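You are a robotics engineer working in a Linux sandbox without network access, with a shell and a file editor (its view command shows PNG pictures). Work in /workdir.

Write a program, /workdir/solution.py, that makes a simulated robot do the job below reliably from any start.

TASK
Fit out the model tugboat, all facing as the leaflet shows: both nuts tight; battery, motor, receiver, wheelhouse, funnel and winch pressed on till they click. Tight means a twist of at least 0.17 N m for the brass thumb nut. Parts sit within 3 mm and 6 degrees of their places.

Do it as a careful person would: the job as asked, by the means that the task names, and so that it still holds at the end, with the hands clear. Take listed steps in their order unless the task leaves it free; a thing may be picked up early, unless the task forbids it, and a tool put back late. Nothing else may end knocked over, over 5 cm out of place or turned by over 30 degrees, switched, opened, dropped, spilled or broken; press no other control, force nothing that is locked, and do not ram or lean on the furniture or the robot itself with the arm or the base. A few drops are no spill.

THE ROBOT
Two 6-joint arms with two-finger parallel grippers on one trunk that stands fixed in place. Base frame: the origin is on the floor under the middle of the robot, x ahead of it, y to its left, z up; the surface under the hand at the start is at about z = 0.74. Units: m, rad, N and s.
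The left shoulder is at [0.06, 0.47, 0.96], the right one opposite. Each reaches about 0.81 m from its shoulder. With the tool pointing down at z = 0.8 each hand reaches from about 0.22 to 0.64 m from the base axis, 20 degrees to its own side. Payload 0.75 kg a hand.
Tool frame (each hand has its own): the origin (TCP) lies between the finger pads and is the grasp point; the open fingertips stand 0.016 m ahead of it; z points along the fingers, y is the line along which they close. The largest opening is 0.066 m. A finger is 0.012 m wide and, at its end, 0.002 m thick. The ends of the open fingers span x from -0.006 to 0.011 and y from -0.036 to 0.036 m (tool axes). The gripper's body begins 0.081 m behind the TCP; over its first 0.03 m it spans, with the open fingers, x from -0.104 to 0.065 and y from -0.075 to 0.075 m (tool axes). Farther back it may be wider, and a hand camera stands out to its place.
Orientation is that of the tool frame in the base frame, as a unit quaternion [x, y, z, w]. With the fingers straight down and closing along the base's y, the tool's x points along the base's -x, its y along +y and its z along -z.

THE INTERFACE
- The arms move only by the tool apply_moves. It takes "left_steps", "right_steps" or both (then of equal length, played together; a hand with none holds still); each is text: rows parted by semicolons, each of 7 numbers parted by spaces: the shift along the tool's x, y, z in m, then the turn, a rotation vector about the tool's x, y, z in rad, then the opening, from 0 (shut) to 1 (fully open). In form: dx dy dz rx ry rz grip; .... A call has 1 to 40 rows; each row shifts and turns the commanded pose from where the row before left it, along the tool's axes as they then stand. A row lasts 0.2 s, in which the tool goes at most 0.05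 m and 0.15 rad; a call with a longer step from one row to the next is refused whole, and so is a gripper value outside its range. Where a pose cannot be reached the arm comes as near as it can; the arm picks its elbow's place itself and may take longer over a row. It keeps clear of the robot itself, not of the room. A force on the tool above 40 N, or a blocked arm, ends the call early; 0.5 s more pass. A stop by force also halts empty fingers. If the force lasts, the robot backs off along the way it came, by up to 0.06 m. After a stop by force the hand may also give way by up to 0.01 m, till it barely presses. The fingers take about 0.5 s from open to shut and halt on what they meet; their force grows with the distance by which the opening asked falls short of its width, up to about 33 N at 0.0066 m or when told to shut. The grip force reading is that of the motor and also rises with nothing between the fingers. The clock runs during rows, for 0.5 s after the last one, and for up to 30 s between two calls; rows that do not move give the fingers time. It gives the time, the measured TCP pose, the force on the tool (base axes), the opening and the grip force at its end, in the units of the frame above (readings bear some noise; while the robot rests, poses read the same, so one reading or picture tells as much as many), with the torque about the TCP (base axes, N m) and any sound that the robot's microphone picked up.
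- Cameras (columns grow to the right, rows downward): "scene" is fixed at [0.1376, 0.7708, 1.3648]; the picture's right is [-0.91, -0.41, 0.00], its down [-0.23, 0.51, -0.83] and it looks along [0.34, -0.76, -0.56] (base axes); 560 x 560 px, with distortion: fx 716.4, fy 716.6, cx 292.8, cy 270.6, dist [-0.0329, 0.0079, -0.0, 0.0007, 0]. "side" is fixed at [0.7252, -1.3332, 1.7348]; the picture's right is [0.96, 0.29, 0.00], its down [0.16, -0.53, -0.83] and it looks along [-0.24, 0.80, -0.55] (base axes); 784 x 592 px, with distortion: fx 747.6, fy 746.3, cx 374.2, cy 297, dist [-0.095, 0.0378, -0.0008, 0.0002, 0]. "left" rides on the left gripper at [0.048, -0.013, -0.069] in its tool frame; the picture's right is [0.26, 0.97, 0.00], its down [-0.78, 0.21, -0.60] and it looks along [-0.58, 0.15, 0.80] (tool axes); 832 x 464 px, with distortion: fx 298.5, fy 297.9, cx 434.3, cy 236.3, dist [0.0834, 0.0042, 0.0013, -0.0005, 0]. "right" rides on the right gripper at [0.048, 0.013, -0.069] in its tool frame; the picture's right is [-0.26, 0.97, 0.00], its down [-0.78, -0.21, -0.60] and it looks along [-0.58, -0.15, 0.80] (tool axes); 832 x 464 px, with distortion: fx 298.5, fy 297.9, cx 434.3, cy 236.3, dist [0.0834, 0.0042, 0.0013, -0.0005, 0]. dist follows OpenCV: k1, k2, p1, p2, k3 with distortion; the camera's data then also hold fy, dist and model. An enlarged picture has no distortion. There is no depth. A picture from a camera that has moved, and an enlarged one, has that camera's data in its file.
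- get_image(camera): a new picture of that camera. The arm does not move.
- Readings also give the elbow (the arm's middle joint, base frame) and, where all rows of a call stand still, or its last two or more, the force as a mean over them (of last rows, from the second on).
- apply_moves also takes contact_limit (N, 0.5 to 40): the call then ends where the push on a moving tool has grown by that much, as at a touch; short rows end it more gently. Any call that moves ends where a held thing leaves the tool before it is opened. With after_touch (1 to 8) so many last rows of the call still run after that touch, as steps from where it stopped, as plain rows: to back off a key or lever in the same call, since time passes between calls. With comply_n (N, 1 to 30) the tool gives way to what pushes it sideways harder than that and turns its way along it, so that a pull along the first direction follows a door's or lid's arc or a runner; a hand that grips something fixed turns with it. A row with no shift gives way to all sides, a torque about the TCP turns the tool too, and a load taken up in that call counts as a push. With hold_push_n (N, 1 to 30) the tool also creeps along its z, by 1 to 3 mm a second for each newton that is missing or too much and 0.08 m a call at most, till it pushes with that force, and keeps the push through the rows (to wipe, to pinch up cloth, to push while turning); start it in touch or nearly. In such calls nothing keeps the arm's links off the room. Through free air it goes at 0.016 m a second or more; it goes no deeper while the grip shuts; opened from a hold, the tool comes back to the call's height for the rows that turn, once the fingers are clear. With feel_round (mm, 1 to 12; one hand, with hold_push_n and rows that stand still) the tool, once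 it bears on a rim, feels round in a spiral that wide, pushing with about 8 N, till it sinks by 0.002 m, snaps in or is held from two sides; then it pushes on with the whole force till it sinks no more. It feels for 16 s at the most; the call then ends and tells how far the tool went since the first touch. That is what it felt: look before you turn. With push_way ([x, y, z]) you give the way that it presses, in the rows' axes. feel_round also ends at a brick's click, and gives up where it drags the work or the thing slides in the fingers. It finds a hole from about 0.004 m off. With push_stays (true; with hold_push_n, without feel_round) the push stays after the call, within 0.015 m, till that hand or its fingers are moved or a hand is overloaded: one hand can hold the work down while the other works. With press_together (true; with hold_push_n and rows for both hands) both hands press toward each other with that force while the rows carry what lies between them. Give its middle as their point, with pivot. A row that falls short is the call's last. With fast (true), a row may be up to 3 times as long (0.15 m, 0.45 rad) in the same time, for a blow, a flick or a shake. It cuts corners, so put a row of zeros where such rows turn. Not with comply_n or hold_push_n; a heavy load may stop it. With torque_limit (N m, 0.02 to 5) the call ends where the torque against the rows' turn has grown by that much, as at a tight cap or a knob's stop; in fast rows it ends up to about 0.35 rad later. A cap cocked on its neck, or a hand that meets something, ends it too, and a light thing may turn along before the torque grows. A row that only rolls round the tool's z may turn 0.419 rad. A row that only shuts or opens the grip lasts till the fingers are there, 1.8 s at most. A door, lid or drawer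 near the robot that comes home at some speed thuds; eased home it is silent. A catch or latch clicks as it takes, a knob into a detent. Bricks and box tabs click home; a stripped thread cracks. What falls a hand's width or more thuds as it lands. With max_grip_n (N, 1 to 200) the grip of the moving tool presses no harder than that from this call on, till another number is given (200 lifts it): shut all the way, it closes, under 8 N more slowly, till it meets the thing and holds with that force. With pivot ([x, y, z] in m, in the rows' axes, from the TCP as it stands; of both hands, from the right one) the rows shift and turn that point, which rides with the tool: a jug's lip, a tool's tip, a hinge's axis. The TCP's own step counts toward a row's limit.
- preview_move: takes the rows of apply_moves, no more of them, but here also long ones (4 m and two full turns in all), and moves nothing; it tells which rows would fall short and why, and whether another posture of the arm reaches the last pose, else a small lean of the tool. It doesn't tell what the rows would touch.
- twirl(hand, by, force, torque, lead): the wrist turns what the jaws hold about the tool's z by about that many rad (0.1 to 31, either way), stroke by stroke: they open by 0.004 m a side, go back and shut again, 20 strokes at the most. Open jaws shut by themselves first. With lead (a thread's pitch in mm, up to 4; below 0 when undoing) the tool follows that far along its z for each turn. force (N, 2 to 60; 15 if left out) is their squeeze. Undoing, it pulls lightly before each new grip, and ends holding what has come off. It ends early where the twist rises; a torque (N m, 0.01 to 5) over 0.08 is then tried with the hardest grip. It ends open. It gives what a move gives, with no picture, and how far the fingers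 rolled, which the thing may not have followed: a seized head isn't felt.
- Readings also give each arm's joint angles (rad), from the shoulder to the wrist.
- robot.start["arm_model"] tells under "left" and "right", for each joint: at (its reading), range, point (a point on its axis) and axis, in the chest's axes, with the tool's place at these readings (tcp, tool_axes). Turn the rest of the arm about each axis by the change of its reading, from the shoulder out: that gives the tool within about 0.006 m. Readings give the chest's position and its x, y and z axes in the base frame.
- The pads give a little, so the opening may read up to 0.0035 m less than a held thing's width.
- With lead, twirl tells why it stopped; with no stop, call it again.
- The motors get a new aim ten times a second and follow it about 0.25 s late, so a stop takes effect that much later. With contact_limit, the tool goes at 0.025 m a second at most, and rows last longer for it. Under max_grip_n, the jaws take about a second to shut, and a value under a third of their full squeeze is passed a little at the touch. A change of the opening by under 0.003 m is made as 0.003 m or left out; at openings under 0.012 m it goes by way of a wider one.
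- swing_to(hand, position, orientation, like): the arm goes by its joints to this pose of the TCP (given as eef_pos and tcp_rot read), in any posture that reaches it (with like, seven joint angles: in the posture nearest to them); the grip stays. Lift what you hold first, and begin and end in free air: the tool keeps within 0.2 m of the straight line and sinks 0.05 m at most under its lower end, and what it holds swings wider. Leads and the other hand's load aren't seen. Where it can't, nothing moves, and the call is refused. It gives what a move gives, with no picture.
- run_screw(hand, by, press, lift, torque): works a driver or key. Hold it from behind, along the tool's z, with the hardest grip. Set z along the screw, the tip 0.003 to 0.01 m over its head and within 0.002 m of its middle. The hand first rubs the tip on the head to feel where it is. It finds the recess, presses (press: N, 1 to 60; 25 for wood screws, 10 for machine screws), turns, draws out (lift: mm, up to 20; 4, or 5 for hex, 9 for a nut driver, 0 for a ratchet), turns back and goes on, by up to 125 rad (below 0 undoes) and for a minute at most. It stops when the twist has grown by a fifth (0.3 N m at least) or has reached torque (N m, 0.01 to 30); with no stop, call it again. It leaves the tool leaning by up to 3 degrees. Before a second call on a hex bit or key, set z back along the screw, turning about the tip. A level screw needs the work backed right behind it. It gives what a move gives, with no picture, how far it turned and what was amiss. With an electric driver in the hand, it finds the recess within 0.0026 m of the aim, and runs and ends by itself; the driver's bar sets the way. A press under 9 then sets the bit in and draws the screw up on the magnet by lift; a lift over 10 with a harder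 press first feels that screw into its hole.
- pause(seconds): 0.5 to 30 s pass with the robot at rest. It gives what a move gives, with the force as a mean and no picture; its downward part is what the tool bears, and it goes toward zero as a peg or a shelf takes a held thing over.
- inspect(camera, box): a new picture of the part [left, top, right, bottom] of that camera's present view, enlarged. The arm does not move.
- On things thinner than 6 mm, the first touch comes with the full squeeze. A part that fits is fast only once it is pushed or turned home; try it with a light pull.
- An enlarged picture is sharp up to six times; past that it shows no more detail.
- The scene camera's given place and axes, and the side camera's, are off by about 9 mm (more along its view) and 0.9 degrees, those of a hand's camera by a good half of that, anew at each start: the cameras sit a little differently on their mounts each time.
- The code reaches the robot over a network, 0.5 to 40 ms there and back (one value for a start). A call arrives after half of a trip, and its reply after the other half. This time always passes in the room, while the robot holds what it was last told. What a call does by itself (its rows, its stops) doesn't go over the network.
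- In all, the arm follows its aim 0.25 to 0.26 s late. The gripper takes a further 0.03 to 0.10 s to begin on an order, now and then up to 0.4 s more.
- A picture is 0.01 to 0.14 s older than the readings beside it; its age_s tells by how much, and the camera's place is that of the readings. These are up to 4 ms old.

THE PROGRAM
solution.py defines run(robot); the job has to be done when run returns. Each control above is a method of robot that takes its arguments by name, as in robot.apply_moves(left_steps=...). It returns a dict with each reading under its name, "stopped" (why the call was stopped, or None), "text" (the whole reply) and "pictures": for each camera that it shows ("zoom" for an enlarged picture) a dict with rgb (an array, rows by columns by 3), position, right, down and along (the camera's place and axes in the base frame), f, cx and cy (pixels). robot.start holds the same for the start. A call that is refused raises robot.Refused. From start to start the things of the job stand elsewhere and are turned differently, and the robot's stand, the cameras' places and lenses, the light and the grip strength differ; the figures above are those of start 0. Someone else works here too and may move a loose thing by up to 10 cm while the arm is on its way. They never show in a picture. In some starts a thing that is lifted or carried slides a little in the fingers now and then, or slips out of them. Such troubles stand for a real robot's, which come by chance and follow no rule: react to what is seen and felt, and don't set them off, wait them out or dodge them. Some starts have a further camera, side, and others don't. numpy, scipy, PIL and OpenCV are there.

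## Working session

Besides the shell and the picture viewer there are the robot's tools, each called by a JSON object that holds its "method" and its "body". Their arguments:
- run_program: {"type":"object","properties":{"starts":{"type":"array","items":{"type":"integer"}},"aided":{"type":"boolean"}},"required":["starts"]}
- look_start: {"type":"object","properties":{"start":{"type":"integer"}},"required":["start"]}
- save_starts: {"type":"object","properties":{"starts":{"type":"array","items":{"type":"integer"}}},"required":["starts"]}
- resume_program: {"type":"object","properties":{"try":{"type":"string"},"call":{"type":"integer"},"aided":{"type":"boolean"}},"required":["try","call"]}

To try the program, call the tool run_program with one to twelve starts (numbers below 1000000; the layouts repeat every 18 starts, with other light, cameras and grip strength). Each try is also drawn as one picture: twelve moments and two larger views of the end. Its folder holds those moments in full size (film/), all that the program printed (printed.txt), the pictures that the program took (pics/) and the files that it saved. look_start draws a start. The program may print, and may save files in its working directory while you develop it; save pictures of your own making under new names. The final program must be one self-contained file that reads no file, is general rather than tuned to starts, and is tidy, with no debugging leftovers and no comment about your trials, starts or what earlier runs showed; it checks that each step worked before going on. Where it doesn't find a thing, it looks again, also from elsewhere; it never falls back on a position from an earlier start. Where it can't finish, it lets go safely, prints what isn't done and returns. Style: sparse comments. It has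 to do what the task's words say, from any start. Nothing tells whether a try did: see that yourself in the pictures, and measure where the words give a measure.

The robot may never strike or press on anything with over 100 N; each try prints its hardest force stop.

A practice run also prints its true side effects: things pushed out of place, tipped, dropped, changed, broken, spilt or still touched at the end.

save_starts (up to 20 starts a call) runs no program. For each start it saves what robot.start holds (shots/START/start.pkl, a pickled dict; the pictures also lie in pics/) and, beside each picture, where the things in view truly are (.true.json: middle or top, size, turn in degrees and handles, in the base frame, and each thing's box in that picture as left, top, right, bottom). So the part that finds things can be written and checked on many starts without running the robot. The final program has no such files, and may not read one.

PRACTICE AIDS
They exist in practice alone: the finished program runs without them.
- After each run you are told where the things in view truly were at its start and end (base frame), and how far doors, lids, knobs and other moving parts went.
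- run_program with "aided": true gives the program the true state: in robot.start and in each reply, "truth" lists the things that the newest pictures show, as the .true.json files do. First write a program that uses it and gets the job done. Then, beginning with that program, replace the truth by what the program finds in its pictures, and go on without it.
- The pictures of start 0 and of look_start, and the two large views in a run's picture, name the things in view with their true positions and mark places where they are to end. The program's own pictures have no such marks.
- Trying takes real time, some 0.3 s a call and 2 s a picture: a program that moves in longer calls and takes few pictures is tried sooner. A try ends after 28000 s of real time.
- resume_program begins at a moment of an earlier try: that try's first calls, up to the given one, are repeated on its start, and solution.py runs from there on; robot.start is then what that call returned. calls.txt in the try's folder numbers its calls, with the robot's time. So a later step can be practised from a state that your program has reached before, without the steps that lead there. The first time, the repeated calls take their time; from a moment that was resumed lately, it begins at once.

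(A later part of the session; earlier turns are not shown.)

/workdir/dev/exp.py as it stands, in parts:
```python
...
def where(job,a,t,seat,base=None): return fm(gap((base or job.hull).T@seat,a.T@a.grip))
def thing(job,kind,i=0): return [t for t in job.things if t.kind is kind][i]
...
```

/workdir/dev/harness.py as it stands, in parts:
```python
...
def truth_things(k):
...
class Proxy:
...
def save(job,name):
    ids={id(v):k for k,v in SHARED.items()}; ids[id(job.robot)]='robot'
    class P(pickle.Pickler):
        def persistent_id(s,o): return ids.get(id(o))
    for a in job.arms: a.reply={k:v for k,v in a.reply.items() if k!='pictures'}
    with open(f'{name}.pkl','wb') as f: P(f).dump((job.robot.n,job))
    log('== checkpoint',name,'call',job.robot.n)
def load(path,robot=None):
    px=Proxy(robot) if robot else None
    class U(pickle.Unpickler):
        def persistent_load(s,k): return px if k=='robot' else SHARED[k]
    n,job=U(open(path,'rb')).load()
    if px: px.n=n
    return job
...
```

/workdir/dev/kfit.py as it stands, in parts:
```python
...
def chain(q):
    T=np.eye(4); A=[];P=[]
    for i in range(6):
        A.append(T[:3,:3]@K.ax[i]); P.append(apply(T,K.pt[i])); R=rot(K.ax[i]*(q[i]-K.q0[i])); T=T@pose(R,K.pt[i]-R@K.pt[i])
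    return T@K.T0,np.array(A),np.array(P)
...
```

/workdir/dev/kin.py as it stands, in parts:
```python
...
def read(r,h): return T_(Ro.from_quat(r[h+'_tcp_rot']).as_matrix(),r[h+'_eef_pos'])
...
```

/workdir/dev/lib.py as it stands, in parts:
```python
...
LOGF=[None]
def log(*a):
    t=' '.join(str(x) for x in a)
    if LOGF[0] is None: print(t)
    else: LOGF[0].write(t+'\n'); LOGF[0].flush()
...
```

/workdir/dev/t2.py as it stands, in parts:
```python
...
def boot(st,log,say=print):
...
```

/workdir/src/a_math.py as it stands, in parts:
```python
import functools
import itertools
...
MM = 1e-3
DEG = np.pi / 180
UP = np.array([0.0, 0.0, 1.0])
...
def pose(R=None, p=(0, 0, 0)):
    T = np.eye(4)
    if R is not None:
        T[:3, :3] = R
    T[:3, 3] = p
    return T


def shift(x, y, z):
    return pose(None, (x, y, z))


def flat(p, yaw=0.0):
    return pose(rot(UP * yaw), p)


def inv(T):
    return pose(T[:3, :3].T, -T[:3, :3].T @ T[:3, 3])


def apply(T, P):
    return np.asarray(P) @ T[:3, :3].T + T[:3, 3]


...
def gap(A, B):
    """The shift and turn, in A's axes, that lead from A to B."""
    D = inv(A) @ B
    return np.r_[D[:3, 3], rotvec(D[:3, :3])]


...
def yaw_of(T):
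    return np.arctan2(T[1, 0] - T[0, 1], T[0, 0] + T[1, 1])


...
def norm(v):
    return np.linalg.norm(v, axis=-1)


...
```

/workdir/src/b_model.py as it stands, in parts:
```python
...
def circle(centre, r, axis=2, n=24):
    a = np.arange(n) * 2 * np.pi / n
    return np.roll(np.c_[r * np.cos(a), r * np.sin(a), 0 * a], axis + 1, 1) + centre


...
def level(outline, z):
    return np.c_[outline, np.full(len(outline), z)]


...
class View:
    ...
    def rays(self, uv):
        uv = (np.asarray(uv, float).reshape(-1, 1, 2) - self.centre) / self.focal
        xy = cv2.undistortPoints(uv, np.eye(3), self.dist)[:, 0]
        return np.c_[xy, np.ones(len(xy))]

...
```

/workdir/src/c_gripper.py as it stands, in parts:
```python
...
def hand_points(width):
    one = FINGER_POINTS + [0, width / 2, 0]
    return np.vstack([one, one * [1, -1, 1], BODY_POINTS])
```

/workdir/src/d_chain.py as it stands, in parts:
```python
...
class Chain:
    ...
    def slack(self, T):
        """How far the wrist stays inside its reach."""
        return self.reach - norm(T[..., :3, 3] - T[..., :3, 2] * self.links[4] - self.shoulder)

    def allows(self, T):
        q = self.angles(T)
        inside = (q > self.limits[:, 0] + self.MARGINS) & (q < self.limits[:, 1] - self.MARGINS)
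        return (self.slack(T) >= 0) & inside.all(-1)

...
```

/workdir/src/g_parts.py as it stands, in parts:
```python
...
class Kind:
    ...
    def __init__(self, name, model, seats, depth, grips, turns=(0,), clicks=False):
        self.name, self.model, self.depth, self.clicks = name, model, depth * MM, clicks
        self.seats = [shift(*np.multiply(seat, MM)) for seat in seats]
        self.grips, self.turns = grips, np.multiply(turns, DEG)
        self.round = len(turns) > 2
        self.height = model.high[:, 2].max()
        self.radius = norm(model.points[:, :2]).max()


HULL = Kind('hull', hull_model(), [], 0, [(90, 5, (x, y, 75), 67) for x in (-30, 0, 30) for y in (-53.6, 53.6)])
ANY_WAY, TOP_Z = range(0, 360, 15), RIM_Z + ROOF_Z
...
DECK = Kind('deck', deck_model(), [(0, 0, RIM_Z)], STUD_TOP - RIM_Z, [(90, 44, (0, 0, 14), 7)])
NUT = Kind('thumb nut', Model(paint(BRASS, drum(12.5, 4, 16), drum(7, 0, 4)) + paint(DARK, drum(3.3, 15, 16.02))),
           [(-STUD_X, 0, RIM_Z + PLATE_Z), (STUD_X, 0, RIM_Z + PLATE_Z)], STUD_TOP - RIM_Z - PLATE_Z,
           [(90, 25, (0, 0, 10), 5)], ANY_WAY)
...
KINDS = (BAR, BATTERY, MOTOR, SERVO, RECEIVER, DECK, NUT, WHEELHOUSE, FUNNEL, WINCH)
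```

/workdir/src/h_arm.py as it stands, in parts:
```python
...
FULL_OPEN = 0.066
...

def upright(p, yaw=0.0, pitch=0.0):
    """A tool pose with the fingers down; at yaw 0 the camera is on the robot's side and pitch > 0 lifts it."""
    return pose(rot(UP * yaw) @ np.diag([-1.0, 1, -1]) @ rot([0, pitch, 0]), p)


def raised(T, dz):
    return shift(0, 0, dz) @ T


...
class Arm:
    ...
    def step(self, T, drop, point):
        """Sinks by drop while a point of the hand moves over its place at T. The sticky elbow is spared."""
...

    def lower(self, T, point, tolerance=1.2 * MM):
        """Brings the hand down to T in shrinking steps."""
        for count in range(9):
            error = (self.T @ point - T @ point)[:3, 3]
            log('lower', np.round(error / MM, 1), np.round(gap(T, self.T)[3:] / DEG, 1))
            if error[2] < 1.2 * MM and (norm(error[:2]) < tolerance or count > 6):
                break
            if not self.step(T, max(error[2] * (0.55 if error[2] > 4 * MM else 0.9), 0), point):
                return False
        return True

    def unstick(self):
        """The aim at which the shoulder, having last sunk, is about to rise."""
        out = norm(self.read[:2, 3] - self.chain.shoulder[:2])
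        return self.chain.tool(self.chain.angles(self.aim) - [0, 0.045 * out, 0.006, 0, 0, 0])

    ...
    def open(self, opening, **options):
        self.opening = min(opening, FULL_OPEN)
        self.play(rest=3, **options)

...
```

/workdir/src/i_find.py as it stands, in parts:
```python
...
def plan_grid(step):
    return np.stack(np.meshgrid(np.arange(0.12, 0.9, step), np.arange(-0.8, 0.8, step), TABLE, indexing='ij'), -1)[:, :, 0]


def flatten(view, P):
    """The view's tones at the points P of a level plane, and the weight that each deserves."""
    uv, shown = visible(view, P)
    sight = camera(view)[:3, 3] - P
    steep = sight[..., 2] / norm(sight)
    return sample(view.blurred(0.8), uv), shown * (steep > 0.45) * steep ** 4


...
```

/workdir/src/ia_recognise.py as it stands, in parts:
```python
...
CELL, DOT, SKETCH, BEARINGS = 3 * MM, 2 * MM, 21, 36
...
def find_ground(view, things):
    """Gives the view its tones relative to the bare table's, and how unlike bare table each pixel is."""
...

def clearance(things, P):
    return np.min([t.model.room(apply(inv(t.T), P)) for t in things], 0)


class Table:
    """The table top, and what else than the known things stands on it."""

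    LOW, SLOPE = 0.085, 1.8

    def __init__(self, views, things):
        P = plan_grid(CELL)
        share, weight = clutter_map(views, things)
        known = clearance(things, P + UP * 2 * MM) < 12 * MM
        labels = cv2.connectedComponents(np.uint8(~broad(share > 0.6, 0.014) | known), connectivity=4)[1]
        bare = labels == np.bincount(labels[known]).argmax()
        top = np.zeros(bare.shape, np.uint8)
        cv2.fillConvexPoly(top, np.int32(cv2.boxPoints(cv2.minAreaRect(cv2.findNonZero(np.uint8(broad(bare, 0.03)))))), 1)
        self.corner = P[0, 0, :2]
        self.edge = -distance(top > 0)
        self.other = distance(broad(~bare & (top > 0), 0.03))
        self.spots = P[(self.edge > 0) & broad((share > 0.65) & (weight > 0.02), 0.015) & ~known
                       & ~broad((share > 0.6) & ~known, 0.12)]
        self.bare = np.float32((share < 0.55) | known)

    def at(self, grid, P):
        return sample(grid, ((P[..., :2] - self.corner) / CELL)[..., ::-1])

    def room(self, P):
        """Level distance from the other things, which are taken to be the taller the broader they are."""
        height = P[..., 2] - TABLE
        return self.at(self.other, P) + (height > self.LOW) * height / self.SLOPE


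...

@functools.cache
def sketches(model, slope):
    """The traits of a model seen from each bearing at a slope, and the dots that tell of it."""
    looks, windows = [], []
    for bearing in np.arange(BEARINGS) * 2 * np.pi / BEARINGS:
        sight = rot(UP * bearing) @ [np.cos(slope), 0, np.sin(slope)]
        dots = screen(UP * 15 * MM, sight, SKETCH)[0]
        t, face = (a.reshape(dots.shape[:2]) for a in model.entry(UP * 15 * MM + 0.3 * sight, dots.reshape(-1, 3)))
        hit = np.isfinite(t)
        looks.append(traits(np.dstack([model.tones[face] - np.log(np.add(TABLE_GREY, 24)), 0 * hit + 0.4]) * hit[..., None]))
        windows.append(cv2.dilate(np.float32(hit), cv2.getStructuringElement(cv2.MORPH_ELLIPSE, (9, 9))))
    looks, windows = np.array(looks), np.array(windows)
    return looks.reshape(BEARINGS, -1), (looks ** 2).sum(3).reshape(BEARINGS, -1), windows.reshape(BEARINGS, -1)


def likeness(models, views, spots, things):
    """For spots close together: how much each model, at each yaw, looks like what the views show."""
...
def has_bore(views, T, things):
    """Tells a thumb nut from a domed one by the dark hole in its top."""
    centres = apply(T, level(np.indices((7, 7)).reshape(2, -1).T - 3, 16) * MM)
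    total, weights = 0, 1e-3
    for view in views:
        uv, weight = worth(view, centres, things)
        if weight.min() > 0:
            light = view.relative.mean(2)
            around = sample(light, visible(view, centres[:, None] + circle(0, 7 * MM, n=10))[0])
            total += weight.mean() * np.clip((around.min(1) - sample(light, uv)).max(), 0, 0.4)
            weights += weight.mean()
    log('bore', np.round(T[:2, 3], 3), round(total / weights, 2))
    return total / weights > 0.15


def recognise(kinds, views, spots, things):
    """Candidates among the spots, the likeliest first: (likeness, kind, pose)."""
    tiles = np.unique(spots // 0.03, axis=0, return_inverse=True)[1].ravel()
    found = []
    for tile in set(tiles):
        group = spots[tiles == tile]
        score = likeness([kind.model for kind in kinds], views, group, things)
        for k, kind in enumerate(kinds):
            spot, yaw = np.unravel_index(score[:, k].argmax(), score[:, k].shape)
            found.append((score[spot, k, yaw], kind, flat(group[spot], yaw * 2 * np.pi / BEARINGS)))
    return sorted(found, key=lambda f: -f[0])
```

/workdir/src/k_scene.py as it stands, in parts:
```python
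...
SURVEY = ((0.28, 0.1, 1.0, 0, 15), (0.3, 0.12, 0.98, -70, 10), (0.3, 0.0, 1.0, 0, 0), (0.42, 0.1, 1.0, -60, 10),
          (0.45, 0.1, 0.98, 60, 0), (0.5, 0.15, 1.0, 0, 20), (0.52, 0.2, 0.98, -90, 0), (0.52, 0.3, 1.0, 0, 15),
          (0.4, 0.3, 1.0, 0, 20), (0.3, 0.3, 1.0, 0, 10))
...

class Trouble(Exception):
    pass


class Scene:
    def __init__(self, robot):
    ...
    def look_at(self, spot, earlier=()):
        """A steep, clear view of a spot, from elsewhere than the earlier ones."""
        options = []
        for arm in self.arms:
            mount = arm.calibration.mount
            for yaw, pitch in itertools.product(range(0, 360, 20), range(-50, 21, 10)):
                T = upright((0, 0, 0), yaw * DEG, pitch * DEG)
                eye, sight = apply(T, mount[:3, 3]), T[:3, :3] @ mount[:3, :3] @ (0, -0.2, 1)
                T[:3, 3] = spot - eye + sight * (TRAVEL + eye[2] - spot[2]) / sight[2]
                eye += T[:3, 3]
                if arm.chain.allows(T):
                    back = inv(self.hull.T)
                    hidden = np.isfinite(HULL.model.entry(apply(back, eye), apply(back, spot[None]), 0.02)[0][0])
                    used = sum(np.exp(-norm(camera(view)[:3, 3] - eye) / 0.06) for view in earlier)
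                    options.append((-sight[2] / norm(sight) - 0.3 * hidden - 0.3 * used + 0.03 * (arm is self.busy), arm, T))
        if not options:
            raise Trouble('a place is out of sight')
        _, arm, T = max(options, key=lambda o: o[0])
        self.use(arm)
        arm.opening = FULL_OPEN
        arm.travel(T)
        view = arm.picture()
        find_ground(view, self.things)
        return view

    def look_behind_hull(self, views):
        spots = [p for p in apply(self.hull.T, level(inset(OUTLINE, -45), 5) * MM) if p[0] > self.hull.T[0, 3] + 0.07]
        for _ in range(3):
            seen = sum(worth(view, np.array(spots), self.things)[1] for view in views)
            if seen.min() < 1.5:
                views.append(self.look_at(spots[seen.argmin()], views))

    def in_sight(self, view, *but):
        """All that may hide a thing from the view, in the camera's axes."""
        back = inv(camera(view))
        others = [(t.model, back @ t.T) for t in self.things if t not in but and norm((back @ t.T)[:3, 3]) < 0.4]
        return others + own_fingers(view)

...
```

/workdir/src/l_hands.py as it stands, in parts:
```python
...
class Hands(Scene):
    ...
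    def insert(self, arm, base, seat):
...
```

View /workdir/v/a.png

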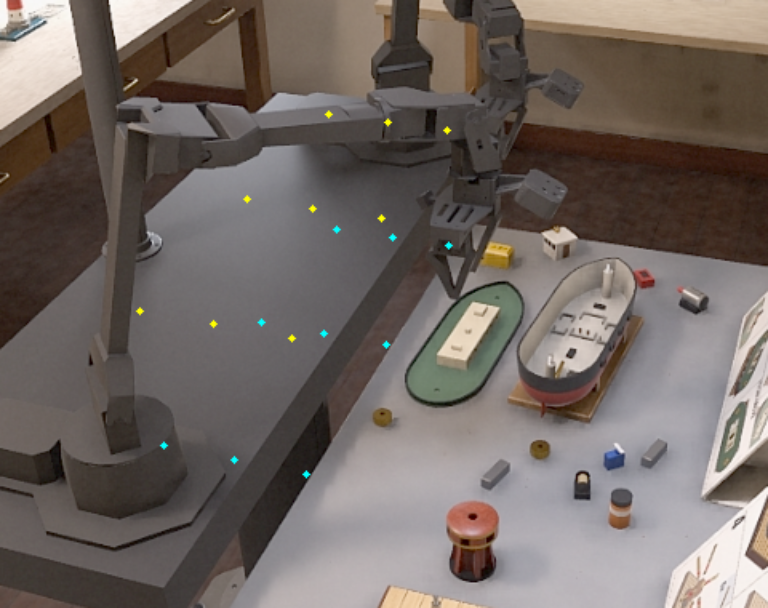

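```bash
cd /workdir; python3 - <<'E'
import sys; sys.path.insert(0,'dev')
from harness import *
st=pickle.load(open('shots/0/start.pkl','rb')); v=View(st['pictures']['side'])
def hit(u,z):
    r=v.given[:3,:3]@v.rays(np.array(u)/1.6+[80,100])[0]; e=v.given[:3,3]; return np.round(e+r*(z-e[2])/r[2],3)
for z in(.82,.83,.85): print(z,hit((165,585),z),hit((300,372),z),hit((400,232),z),'base',hit((122,488),z+.01))
print(hit((330,410),.74),hit((225,590),.74))
job=load('runs/018_start2/boot.pkl'); ims=[]
for z in(.78,.81,.83,.85):
    P=np.stack(np.meshgrid(np.arange(.05,.25,.002),np.arange(-.3,.3,.002),z,indexing='ij'),-1)[:,:,0]; row=[]
    for w in (job.views[0],job.views[2],job.views[12],job.views[11]):
        t,ww=flatten(w,P); row.append(np.where(ww>0,t.mean(2),np.nan))
    row=np.array(row); g=np.abs(np.diff(np.nanmedian(row[:,:,100:200],2),axis=1)); print(z,[round(.051+.002*np.nanargmax(np.nan_to_num(x[:66])),3) for x in g])
E
```

```text
0.82 [ 0.17  -0.587  0.82 ] [ 0.155 -0.198  0.82 ] [0.156 0.188 0.82 ] base [ 0.056 -0.476  0.83 ]
0.83 [ 0.176 -0.596  0.83 ] [ 0.161 -0.21   0.83 ] [0.162 0.171 0.83 ] base [ 0.063 -0.485  0.84 ]
0.85 [ 0.188 -0.612  0.85 ] [ 0.174 -0.235  0.85 ] [0.175 0.138 0.85 ] base [ 0.078 -0.504  0.86 ]
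[ 0.179 -0.167  0.74 ] [ 0.19  -0.509  0.74 ]
0.78 [np.float64(0.179), np.float64(0.051), np.float64(0.051), np.float64(0.155)]
0.81 [np.float64(0.051), np.float64(0.051), np.float64(0.051), np.float64(0.167)]
0.83 [np.float64(0.051), np.float64(0.051), np.float64(0.051), np.float64(0.175)]
0.85 [np.float64(0.051), np.float64(0.051), np.float64(0.051), np.float64(0.099)]<stdin>:13: RuntimeWarning: All-NaN slice encountered
```

```bash
cd /workdir; python3 - <<'E'
s=open('src/ia_recognise.py').read()
s=s.replace('''def sketches(model, slope):
    """The traits of a model seen from each bearing at a slope, and the dots that tell of it."""''','''def sketches(model, slope, far):
    """The traits of a model seen from each bearing at a slope, and the dots that tell of it."""''').replace("UP * 15 * MM + 0.3 * sight","UP * 15 * MM + far * sight").replace("sketches(model, slope)\n","sketches(model, slope, 0.3 if norm(sight) > 0.19 else 0.12)\n").replace("@functools.cache\ndef sketches","@functools.lru_cache(60)\ndef sketches")
a=s.index('def clearance'); b=s.index('class Table')
s=s[:a]+'''def clearance(things, P):
    return np.min([thing.model.room(apply(inv(thing.T), P)) for thing in things], 0)


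'''+s[b:]
a=s.index('def recognise(kinds')
s=s[:a]+'''def recognise(views, spots, table, things):
    """What lies at the spots, the likeliest first: (likeness, kind, pose)."""
    tiles = np.unique(spots // 0.03, axis=0, return_inverse=True)[1].ravel()
    guesses, found = [], []
    for tile in set(tiles):
        group = spots[tiles == tile]
        score = likeness([kind.model for kind in SMALL], views, group, things)
        for k, kind in enumerate(SMALL):
            spot, yaw = np.unravel_index(score[:, k].argmax(), score[:, k].shape)
            bare = table.at(table.bare, group[spot] + circle(0, kind.radius + 18 * MM)).mean()
            guesses.append((score[spot, k, yaw] - 0.15 * (1 - bare), kind, flat(group[spot], yaw * 2 * np.pi / BEARINGS)))
    for score, kind, T in sorted(guesses, key=lambda guess: -guess[0]):
        if score > 0.25 and all(norm((T - S)[:2, 3]) > 0.7 * (kind.radius + other.radius) + 4 * MM for _, other, S in found):
            found.append((score, kind, T))
    return [(score, kind, T) for score, kind, T in found if kind is not NUT or has_bore(views, T, things)]
'''
s=s.replace("    log('bore', np.round(T[:2, 3], 3), round(total / weights, 2))\n","").replace("return total / weights > 0.15","return total / weights > 0.2")
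open('src/ia_recognise.py','w').write(s)
s=open('src/g_parts.py').read()
s+="SMALL = [kind for kind in KINDS if kind is not DECK]\n"
s=s.replace("[(90, 5, (x, y, 75), 67) for x in (-30, 0, 30) for y in (-53.6, 53.6)]","[(90, 5, (x, y, 75), 67) for x in (-40, 0, 40) for y in (-53.6, 53.6)]")
s=s.replace("self.grips, self.turns = grips, np.multiply(turns, DEG)","self.grips, self.turns = grips, np.array([flat((0, 0, 0), turn * DEG) for turn in turns])")
open('src/g_parts.py','w').write(s)
s=open('src/h_arm.py').read()
a=s.index('    def lower(self'); b=s.index('    def unstick')
s=s[:a]+'''    def lower(self, T, point, tolerance, clear=0.0):
        """Brings the hand down to T in shrinking steps; it stays clear above T while it is far off to the side."""
        for count in range(10):
            error = (self.T @ point - T @ point)[:3, 3]
            off = max(norm(error[:2]), abs(gap(T, self.T)[5]) * 0.03)
            log('   lower', np.round(error / MM, 1), np.round(gap(T, self.T)[3:] / DEG, 1))
            if error[2] < 1.2 * MM and (off < tolerance or count > 7):
                break
            drop = error[2] * (0.55 if error[2] > 4 * MM else 0.9)
            if off > 2.5 * tolerance and count < 5:
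                drop = min(drop, 0.6 * (error[2] - clear))
            if not self.step(T, max(drop, 0), point):
                raise Trouble('the hand met something on its way down')

'''+s[b:]
s=s.replace('''def upright(p''','''class Trouble(Exception):
    pass


def upright(p''',1)
open('src/h_arm.py','w').write(s)
E
cat > src/j_plan.py <<'E'


# ---------------------------------------------------------------- grasps and ways

GAP = 4 * MM
PLATFORM_X, PLATFORM_Z = 0.168, 0.845
SKEWS = (0, -10, 10, -20, 20, -30, 30)
DETOUR = 2.5


class Thing:
    """Its seat is its pose in the hull's axes once it is fitted."""

    def __init__(self, kind, T):
        self.kind, self.model, self.T, self.seat = kind, kind.model, T, None


class Grasp:
    """A tool pose in a part's axes. A skewed one turns the part square as the fingers shut."""

    def __init__(self, grip, turn, tilt, skew):
        way, width, (x, y, z), tip = grip
        depth = z - tip
        self.contact = np.array([x, y, max(z, tip + depth * np.cos(tilt) + 5 * abs(np.sin(tilt)))]) * MM
        self.point = shift(*(TIP - UP * depth * MM))
        self.T = upright(self.contact, (way - 90) * DEG + turn + skew, tilt) @ inv(self.point)
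        self.tip, self.width, self.tilt, self.skew = tip * MM, width * MM, tilt, skew
        self.opening = (width / np.cos(skew) + 18 * abs(np.tan(skew))) * MM + 2 * GAP
        self.cost = (tilt / 0.6) ** 2 + (skew / 0.2) ** 2


@functools.cache
def grasps(kind, skew=0):
    return [Grasp(grip, turn, tilt * DEG, skew * DEG) for grip in kind.grips for turn in (0, np.pi)
            for tilt in range(-50, 51, 5)]


class Planner:
    """Weighs the ways of moving one thing among the others."""

    def __init__(self, arms, table, thing, things):
        self.arms, self.table, self.thing, self.kind = arms, table, thing, thing.kind
        self.others = [other for other in things if other is not thing]

    def room(self, tools, opening):
        """The least distance of the hand from all else, for each tool pose."""
        P = np.float32(hand_points(opening) @ tools[:, :3, :3].transpose(0, 2, 1) + tools[:, None, :3, 3])
        free = np.minimum(self.table.room(P), np.maximum(P[..., 0] - PLATFORM_X, P[..., 2] - PLATFORM_Z))
        least = np.minimum(free.min(1), P[:, -len(BODY_POINTS):, 2].min(1) - TABLE - 8 * MM)
        least[P[..., 2].min(1) < TABLE + 2 * MM] = 0
        for other in self.others:
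            if norm(tools[:, :2, 3] - other.T[:2, 3]).min() < other.kind.radius + 0.2:
                near = P[..., 2] < other.T[2, 3] + other.kind.height + 2 * MM
                near[near] = norm(P[near][:, :2] - other.T[:2, 3]) < other.kind.radius + 25 * MM
                np.minimum.at(least, np.nonzero(near)[0], other.model.room(apply(inv(other.T), P[near] - UP * 1.5 * MM)))
        return least

    def judge(self, arm, choice, poses):
        """The cost of each grasp at each of the thing's poses; infinite where it cannot be had."""
        tools = poses[:, None] @ np.array([grasp.T for grasp in choice])
        openings = np.array([grasp.opening for grasp in choice])
        cost = np.array([grasp.cost for grasp in choice]) + 3 * np.exp(-np.maximum(arm.chain.slack(tools), 0) / 0.02)
        cost[~(arm.chain.allows(tools) & arm.chain.allows(raised(tools, 0.05)) & (openings <= FULL_OPEN))] = np.inf
        for opening in set(openings):
            which = np.argwhere(np.isfinite(cost) & (openings == opening))
            for k in range(0, len(which), 200):
                some = tuple(which[k:k + 200].T)
                free = self.room(tools[some], opening)
                cost[some] += np.where(free > 0, 4 * np.exp(-np.abs(free) / 0.004), np.inf)
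        return cost

    def judge_seat(self, arm, choice, seat):
        """Parts are best pressed on straight from above, and nuts can only be turned so."""
        poses = seat @ self.kind.turns
        tilt = np.arccos(np.clip([-(seat @ grasp.T)[2, 2] for grasp in choice], -1, 1))
        return self.judge(arm, choice, poses) + (tilt / (0.05 if self.kind is NUT else 0.2)) ** 2

    def spare(self, poses):
        """How much bare table is left round the thing at each of the poses."""
        corner, grid = self.thing.model.relief
        cells = np.argwhere(grid[::4, ::4, 1] < 2 * MM) * 4
        P = level(corner[:2] + cells * MM, 2 * MM) @ poses[:, :3, :3].transpose(0, 2, 1) + poses[:, None, :3, 3]
        return np.min([clearance(self.others, P), self.table.room(P), self.table.at(self.table.edge, P) + 5 * MM], (0, 2))

    def stands(self, near):
        """Poses on free stretches of the table, by place and yaw."""
        places = [p for p in plan_grid(0.036).reshape(-1, 3) if 0.22 < p[0] < 0.6 and abs(p[1] - near[1]) < 0.36]
        yaws = np.array([flat((0, 0, 0), yaw * DEG) for yaw in range(0, 360, 30)])
        poses = np.array([flat(p) @ yaws for p in places])
        return poses[[self.spare(row).min() > 12 * MM for row in poses]].reshape(-1, 12, 4, 4)

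    def picks(self):
        """For each arm and square grasp: the least cost of taking the thing so, and the skew and turn for it."""
        poses = flat(self.thing.T[:3, 3], yaw_of(self.thing.T)) @ self.kind.turns
        skews = SKEWS if self.kind in SMALL and not self.kind.round else (0,)
        cost = np.array([[self.judge(arm, grasps(self.kind, skew), poses) for skew in skews] for arm in self.arms])
        return cost.transpose(0, 3, 1, 2)

    def choose(self, picks, onward):
        total = picks + onward[:, :, None, None]
        arm, grasp, skew, turn = np.unravel_index(total.argmin(), total.shape)
        if np.isinf(total.min()):
            raise Trouble(f'no grasp on the {self.kind.name} leads on')
        chosen = grasps(self.kind, SKEWS[skew])[grasp]
        log('plan', self.kind.name, self.arms[arm].side, 'w', round(chosen.width / MM), 'tilt', round(chosen.tilt / DEG), 'skew', SKEWS[skew], 'cost', round(picks[arm, grasp, skew, turn], 1), round(onward[arm, grasp], 1))
        self.thing.T = self.thing.T @ self.kind.turns[turn]
        return self.arms[arm], chosen

    def toward(self, seat):
        """The arm and grasp with which to begin the way to a seat, if need be by way of stands on the table."""
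        choice, picks = grasps(self.kind), self.picks()
        onward = direct = np.array([self.judge_seat(arm, choice, seat).min(0) for arm in self.arms])
        self.poses, self.rest = np.zeros((0, 4, 4)), np.zeros(0)
        if (picks.min((2, 3)) + direct).min() > picks.min() + direct.min() + DETOUR and self.kind in SMALL:
            stands = self.stands(seat[:3, 3])
            self.poses = stands.reshape(-1, 4, 4)
            cost = np.array([self.judge(arm, choice, self.poses) for arm in self.arms])
            for _ in range(2):
                rest = (cost + onward[:, None]).min((0, 2)).reshape(stands.shape[:2])
                self.rest = DETOUR + (np.repeat(rest.min(1), 12) if self.kind.round else rest.ravel())
                onward = np.minimum(direct, (cost + self.rest[:, None]).min(1))
        return self.choose(picks, onward)

    def next_place(self, arm, grasp, seat):
        """Where to put the thing as it now sits in the fingers, and whether that is its seat."""
        actual = copy.copy(grasp)
        actual.T, actual.cost, actual.opening = inv(arm.grip), 0, grasp.width + 2 * GAP
        direct = self.judge_seat(arm, [actual], seat)[:, 0]
        detour = np.r_[self.judge(arm, [actual], self.poses)[:, 0] + self.rest, np.inf]
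        log('onward', round(direct.min(), 1), round(detour.min(), 1))
        if min(direct.min(), detour.min()) == np.inf:
            return None, False
        if direct.min() < detour.min():
            return self.kind.turns[direct.argmin()], True
        return self.poses[detour.argmin()], False

    def to_table(self, poses, costs):
        """The arm, grasp and pose for a move to one of the poses."""
        total = np.array([self.judge(arm, grasps(self.kind), poses) for arm in self.arms]) + costs[:, None]
        arm, grasp = self.choose(self.picks(), total.min(1))
        return arm, grasp, poses[total[self.arms.index(arm), :, grasps(self.kind).index(grasp)].argmin()]
E
sed -i 's/^import functools/import copy\nimport functools/' src/a_math.py
python3 - <<'E'
s=open('/workdir/src/k_scene.py').read()
s=s.replace('''class Trouble(Exception):
    pass


''','')
s=s.replace('''    def in_sight(self''','''    def find_parts(self, views):
        """Finds every small part; doubtful ones get a closer look."""
        for view in views:
            find_ground(view, self.things)
        self.look_behind_hull(views)
        table = Table(views, self.things)
        found = recognise(views, table.spots, table, self.things)
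        for _ in range(6):
            doubts = [rival for kind in SMALL for rival in self.doubtful(kind, len(kind.seats), found, views[len(SURVEY) * 2:])]
            if not doubts:
                break
            spot = doubts[0][:3, 3]
            log('doubt', np.round(spot, 3))
            views.append(self.look_at(spot, views))
            found = [f for f in found if norm(f[2][:3, 3] - spot) > 0.04]
            found += recognise(views, table.spots[norm(table.spots - spot) < 0.03], table, self.things)
            found.sort(key=lambda f: -f[0])
        log('found', ' '.join(f'{kind.name[:3]}{score * 100:.0f}' for score, kind, _ in found))
        for kind in SMALL:
            self.things += [Thing(kind, T) for _, other, T in found if other is kind][:len(kind.seats)]
        self.table = Table(views, self.things)

    @staticmethod
    def doubtful(kind, count, found, looks):
        """Poses of the last part of a kind and of its rival, if it is close and they have had no look yet."""
        pair = [f for f in found if f[1] is kind][count - 1:count + 1]
        if len(pair) < 2 or pair[0][0] > pair[1][0] + 0.07:
            return []
        return [T for _, _, T in pair if all(norm(look.spot - T[:3, 3]) > 0.03 for look in looks)]

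    def in_sight(self''').replace("        find_ground(view, self.things)\n        return view","        view.spot = spot\n        find_ground(view, self.things)\n        return view")
open('/workdir/src/k_scene.py','w').write(s)
E
cat > dev/d6.py <<'E'
from harness import *
import lib
for d in sys.argv[1:]:
    k=int(d.split('start')[1]); job=load(f'runs/{d}/boot.pkl'); t0=time.time(); job.views=job.views[:20]; job.__class__=Hands
    job.look_behind_hull=lambda v:0; job.doubtful=lambda *a:[]; print(k,end=' '); job.find_parts(job.views)
    del job.look_behind_hull,job.doubtful
    L=truth_things(k); bad=[]
    for t in L:
        if t.kind in SMALL:
            e=[min(norm(gap(t.T@r,u.T)/[.012,.012,1,1,1,.25]) for r in t.kind.turns) for u in job.things if u.kind is t.kind]
            if min(e+[9])>1: bad.append((t.kind.name,round(min(e+[9]),1)))
    print('   bad',bad,round(time.time()-t0),flush=True)
    job.views=None; job.robot=Proxy.__new__(Proxy); job.robot.n=0
    for a in job.arms: a.robot=None
    lib.LOGF[0]=open('/dev/null','w'); save(job,f'v/found{k}'); lib.LOGF[0]=None
E
(python3 dev/d6.py 019_start{2,7,9,10,11,13,14,15,16} > v/o1.txt 2>&1 &  python3 dev/d6.py 019_start17 018_start{0,1,3,4,5,6,8} > v/o2.txt 2>&1; wait); cat v/o1.txt v/o2.txt | cut -c1-150
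```

```text
2 found thu75 thu73 rec73 bat69 win67 ser65 fun62 whe57 mot54 bal51 bat38 bal38 bal33 bal29 bal27 bal27 bal27
   bad [] 35
7 found thu76 thu74 rec74 bat73 win64 whe56 fun54 ser53 bal51 bal47 mot45 bat29 bal26 bat25 rec25
   bad [] 46
9 found bat76 thu75 thu73 rec68 ser60 fun60 win56 bal53 bal48 mot48 whe46 bat37 bat36 rec34 bal34 bat30 bal26
   bad [] 32
10 found thu76 bat70 rec66 thu58 mot57 ser54 bal54 win53 fun50 whe50 bal43 bat35 bat32 bat31 bal31
   bad [] 50
11 found rec77 bat71 thu65 win64 fun63 thu61 ser60 bal56 bal54 mot52 whe51 bat35 rec32 bal32 bat25
   bad [] 34
13 found thu70 thu68 bat64 fun63 rec62 win59 ser58 whe52 bal51 mot43 bal39 rec32 bat30 bat25 rec25
   bad [] 41
14 found rec74 bat70 win66 thu65 bal62 fun59 ser57 bal53 mot51 thu50 whe45 bal31 rec29 bal27 rec26
   bad [] 34
15 found rec73 bat72 fun62 win61 thu61 thu59 ser54 bal54 whe50 mot49 bal45 bat34 bal33 rec29 bal28
   bad [] 35
16 found thu70 bat67 win65 fun61 rec61 ser60 thu54 bal48 whe41 bal38 mot36 rec36 rec29 bal27 rec25
   bad [] 35
17 found rec75 thu73 bat68 thu67 ser64 win63 fun59 whe52 mot48 bal45 bal45 bat34 rec31 bal27 bal27 rec27 bal25
   bad [] 43
0 found rec75 thu75 bat70 win66 fun62 mot59 ser53 whe50 thu50 bal47 bal47 bat35 fun33 bat31 bat29 bal28 rec28
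   bad [] 45
1 found thu81 bat76 rec73 win68 thu65 ser65 fun52 bal50 whe49 mot47 bal43 win39 bat36 rec32 bat31 rec31 bat27 bal27 rec27
   bad [] 44
3 found thu75 rec74 bat69 bal66 whe58 win57 thu56 fun56 ser50 bal47 mot44 bat31 bal31 rec28 bal26 bal26 thu25
   bad [] 35
4 found bat65 thu65 rec64 thu60 fun59 win58 ser58 bal55 bal48 mot43 whe42 bat33 bal30 bat29 rec28 bat26 bal25
   bad [] 45
5 found rec75 thu68 bat67 ser58 thu56 win54 mot53 bal52 whe50 fun46 bal42 bal31 bat29 rec28 rec26
   bad [] 41
6 found rec76 thu71 bat70 win70 ser66 fun64 thu58 whe51 bal51 bal50 mot45 bat35 bat34 bal32 rec32 bal28 bat28 bal27
   bad [] 46
8 found rec72 fun68 thu67 bat66 thu58 whe58 win56 bal55 ser49 mot48 bal47 bat33 rec33 bat30 bal30 bal29
   bad [] 45
```

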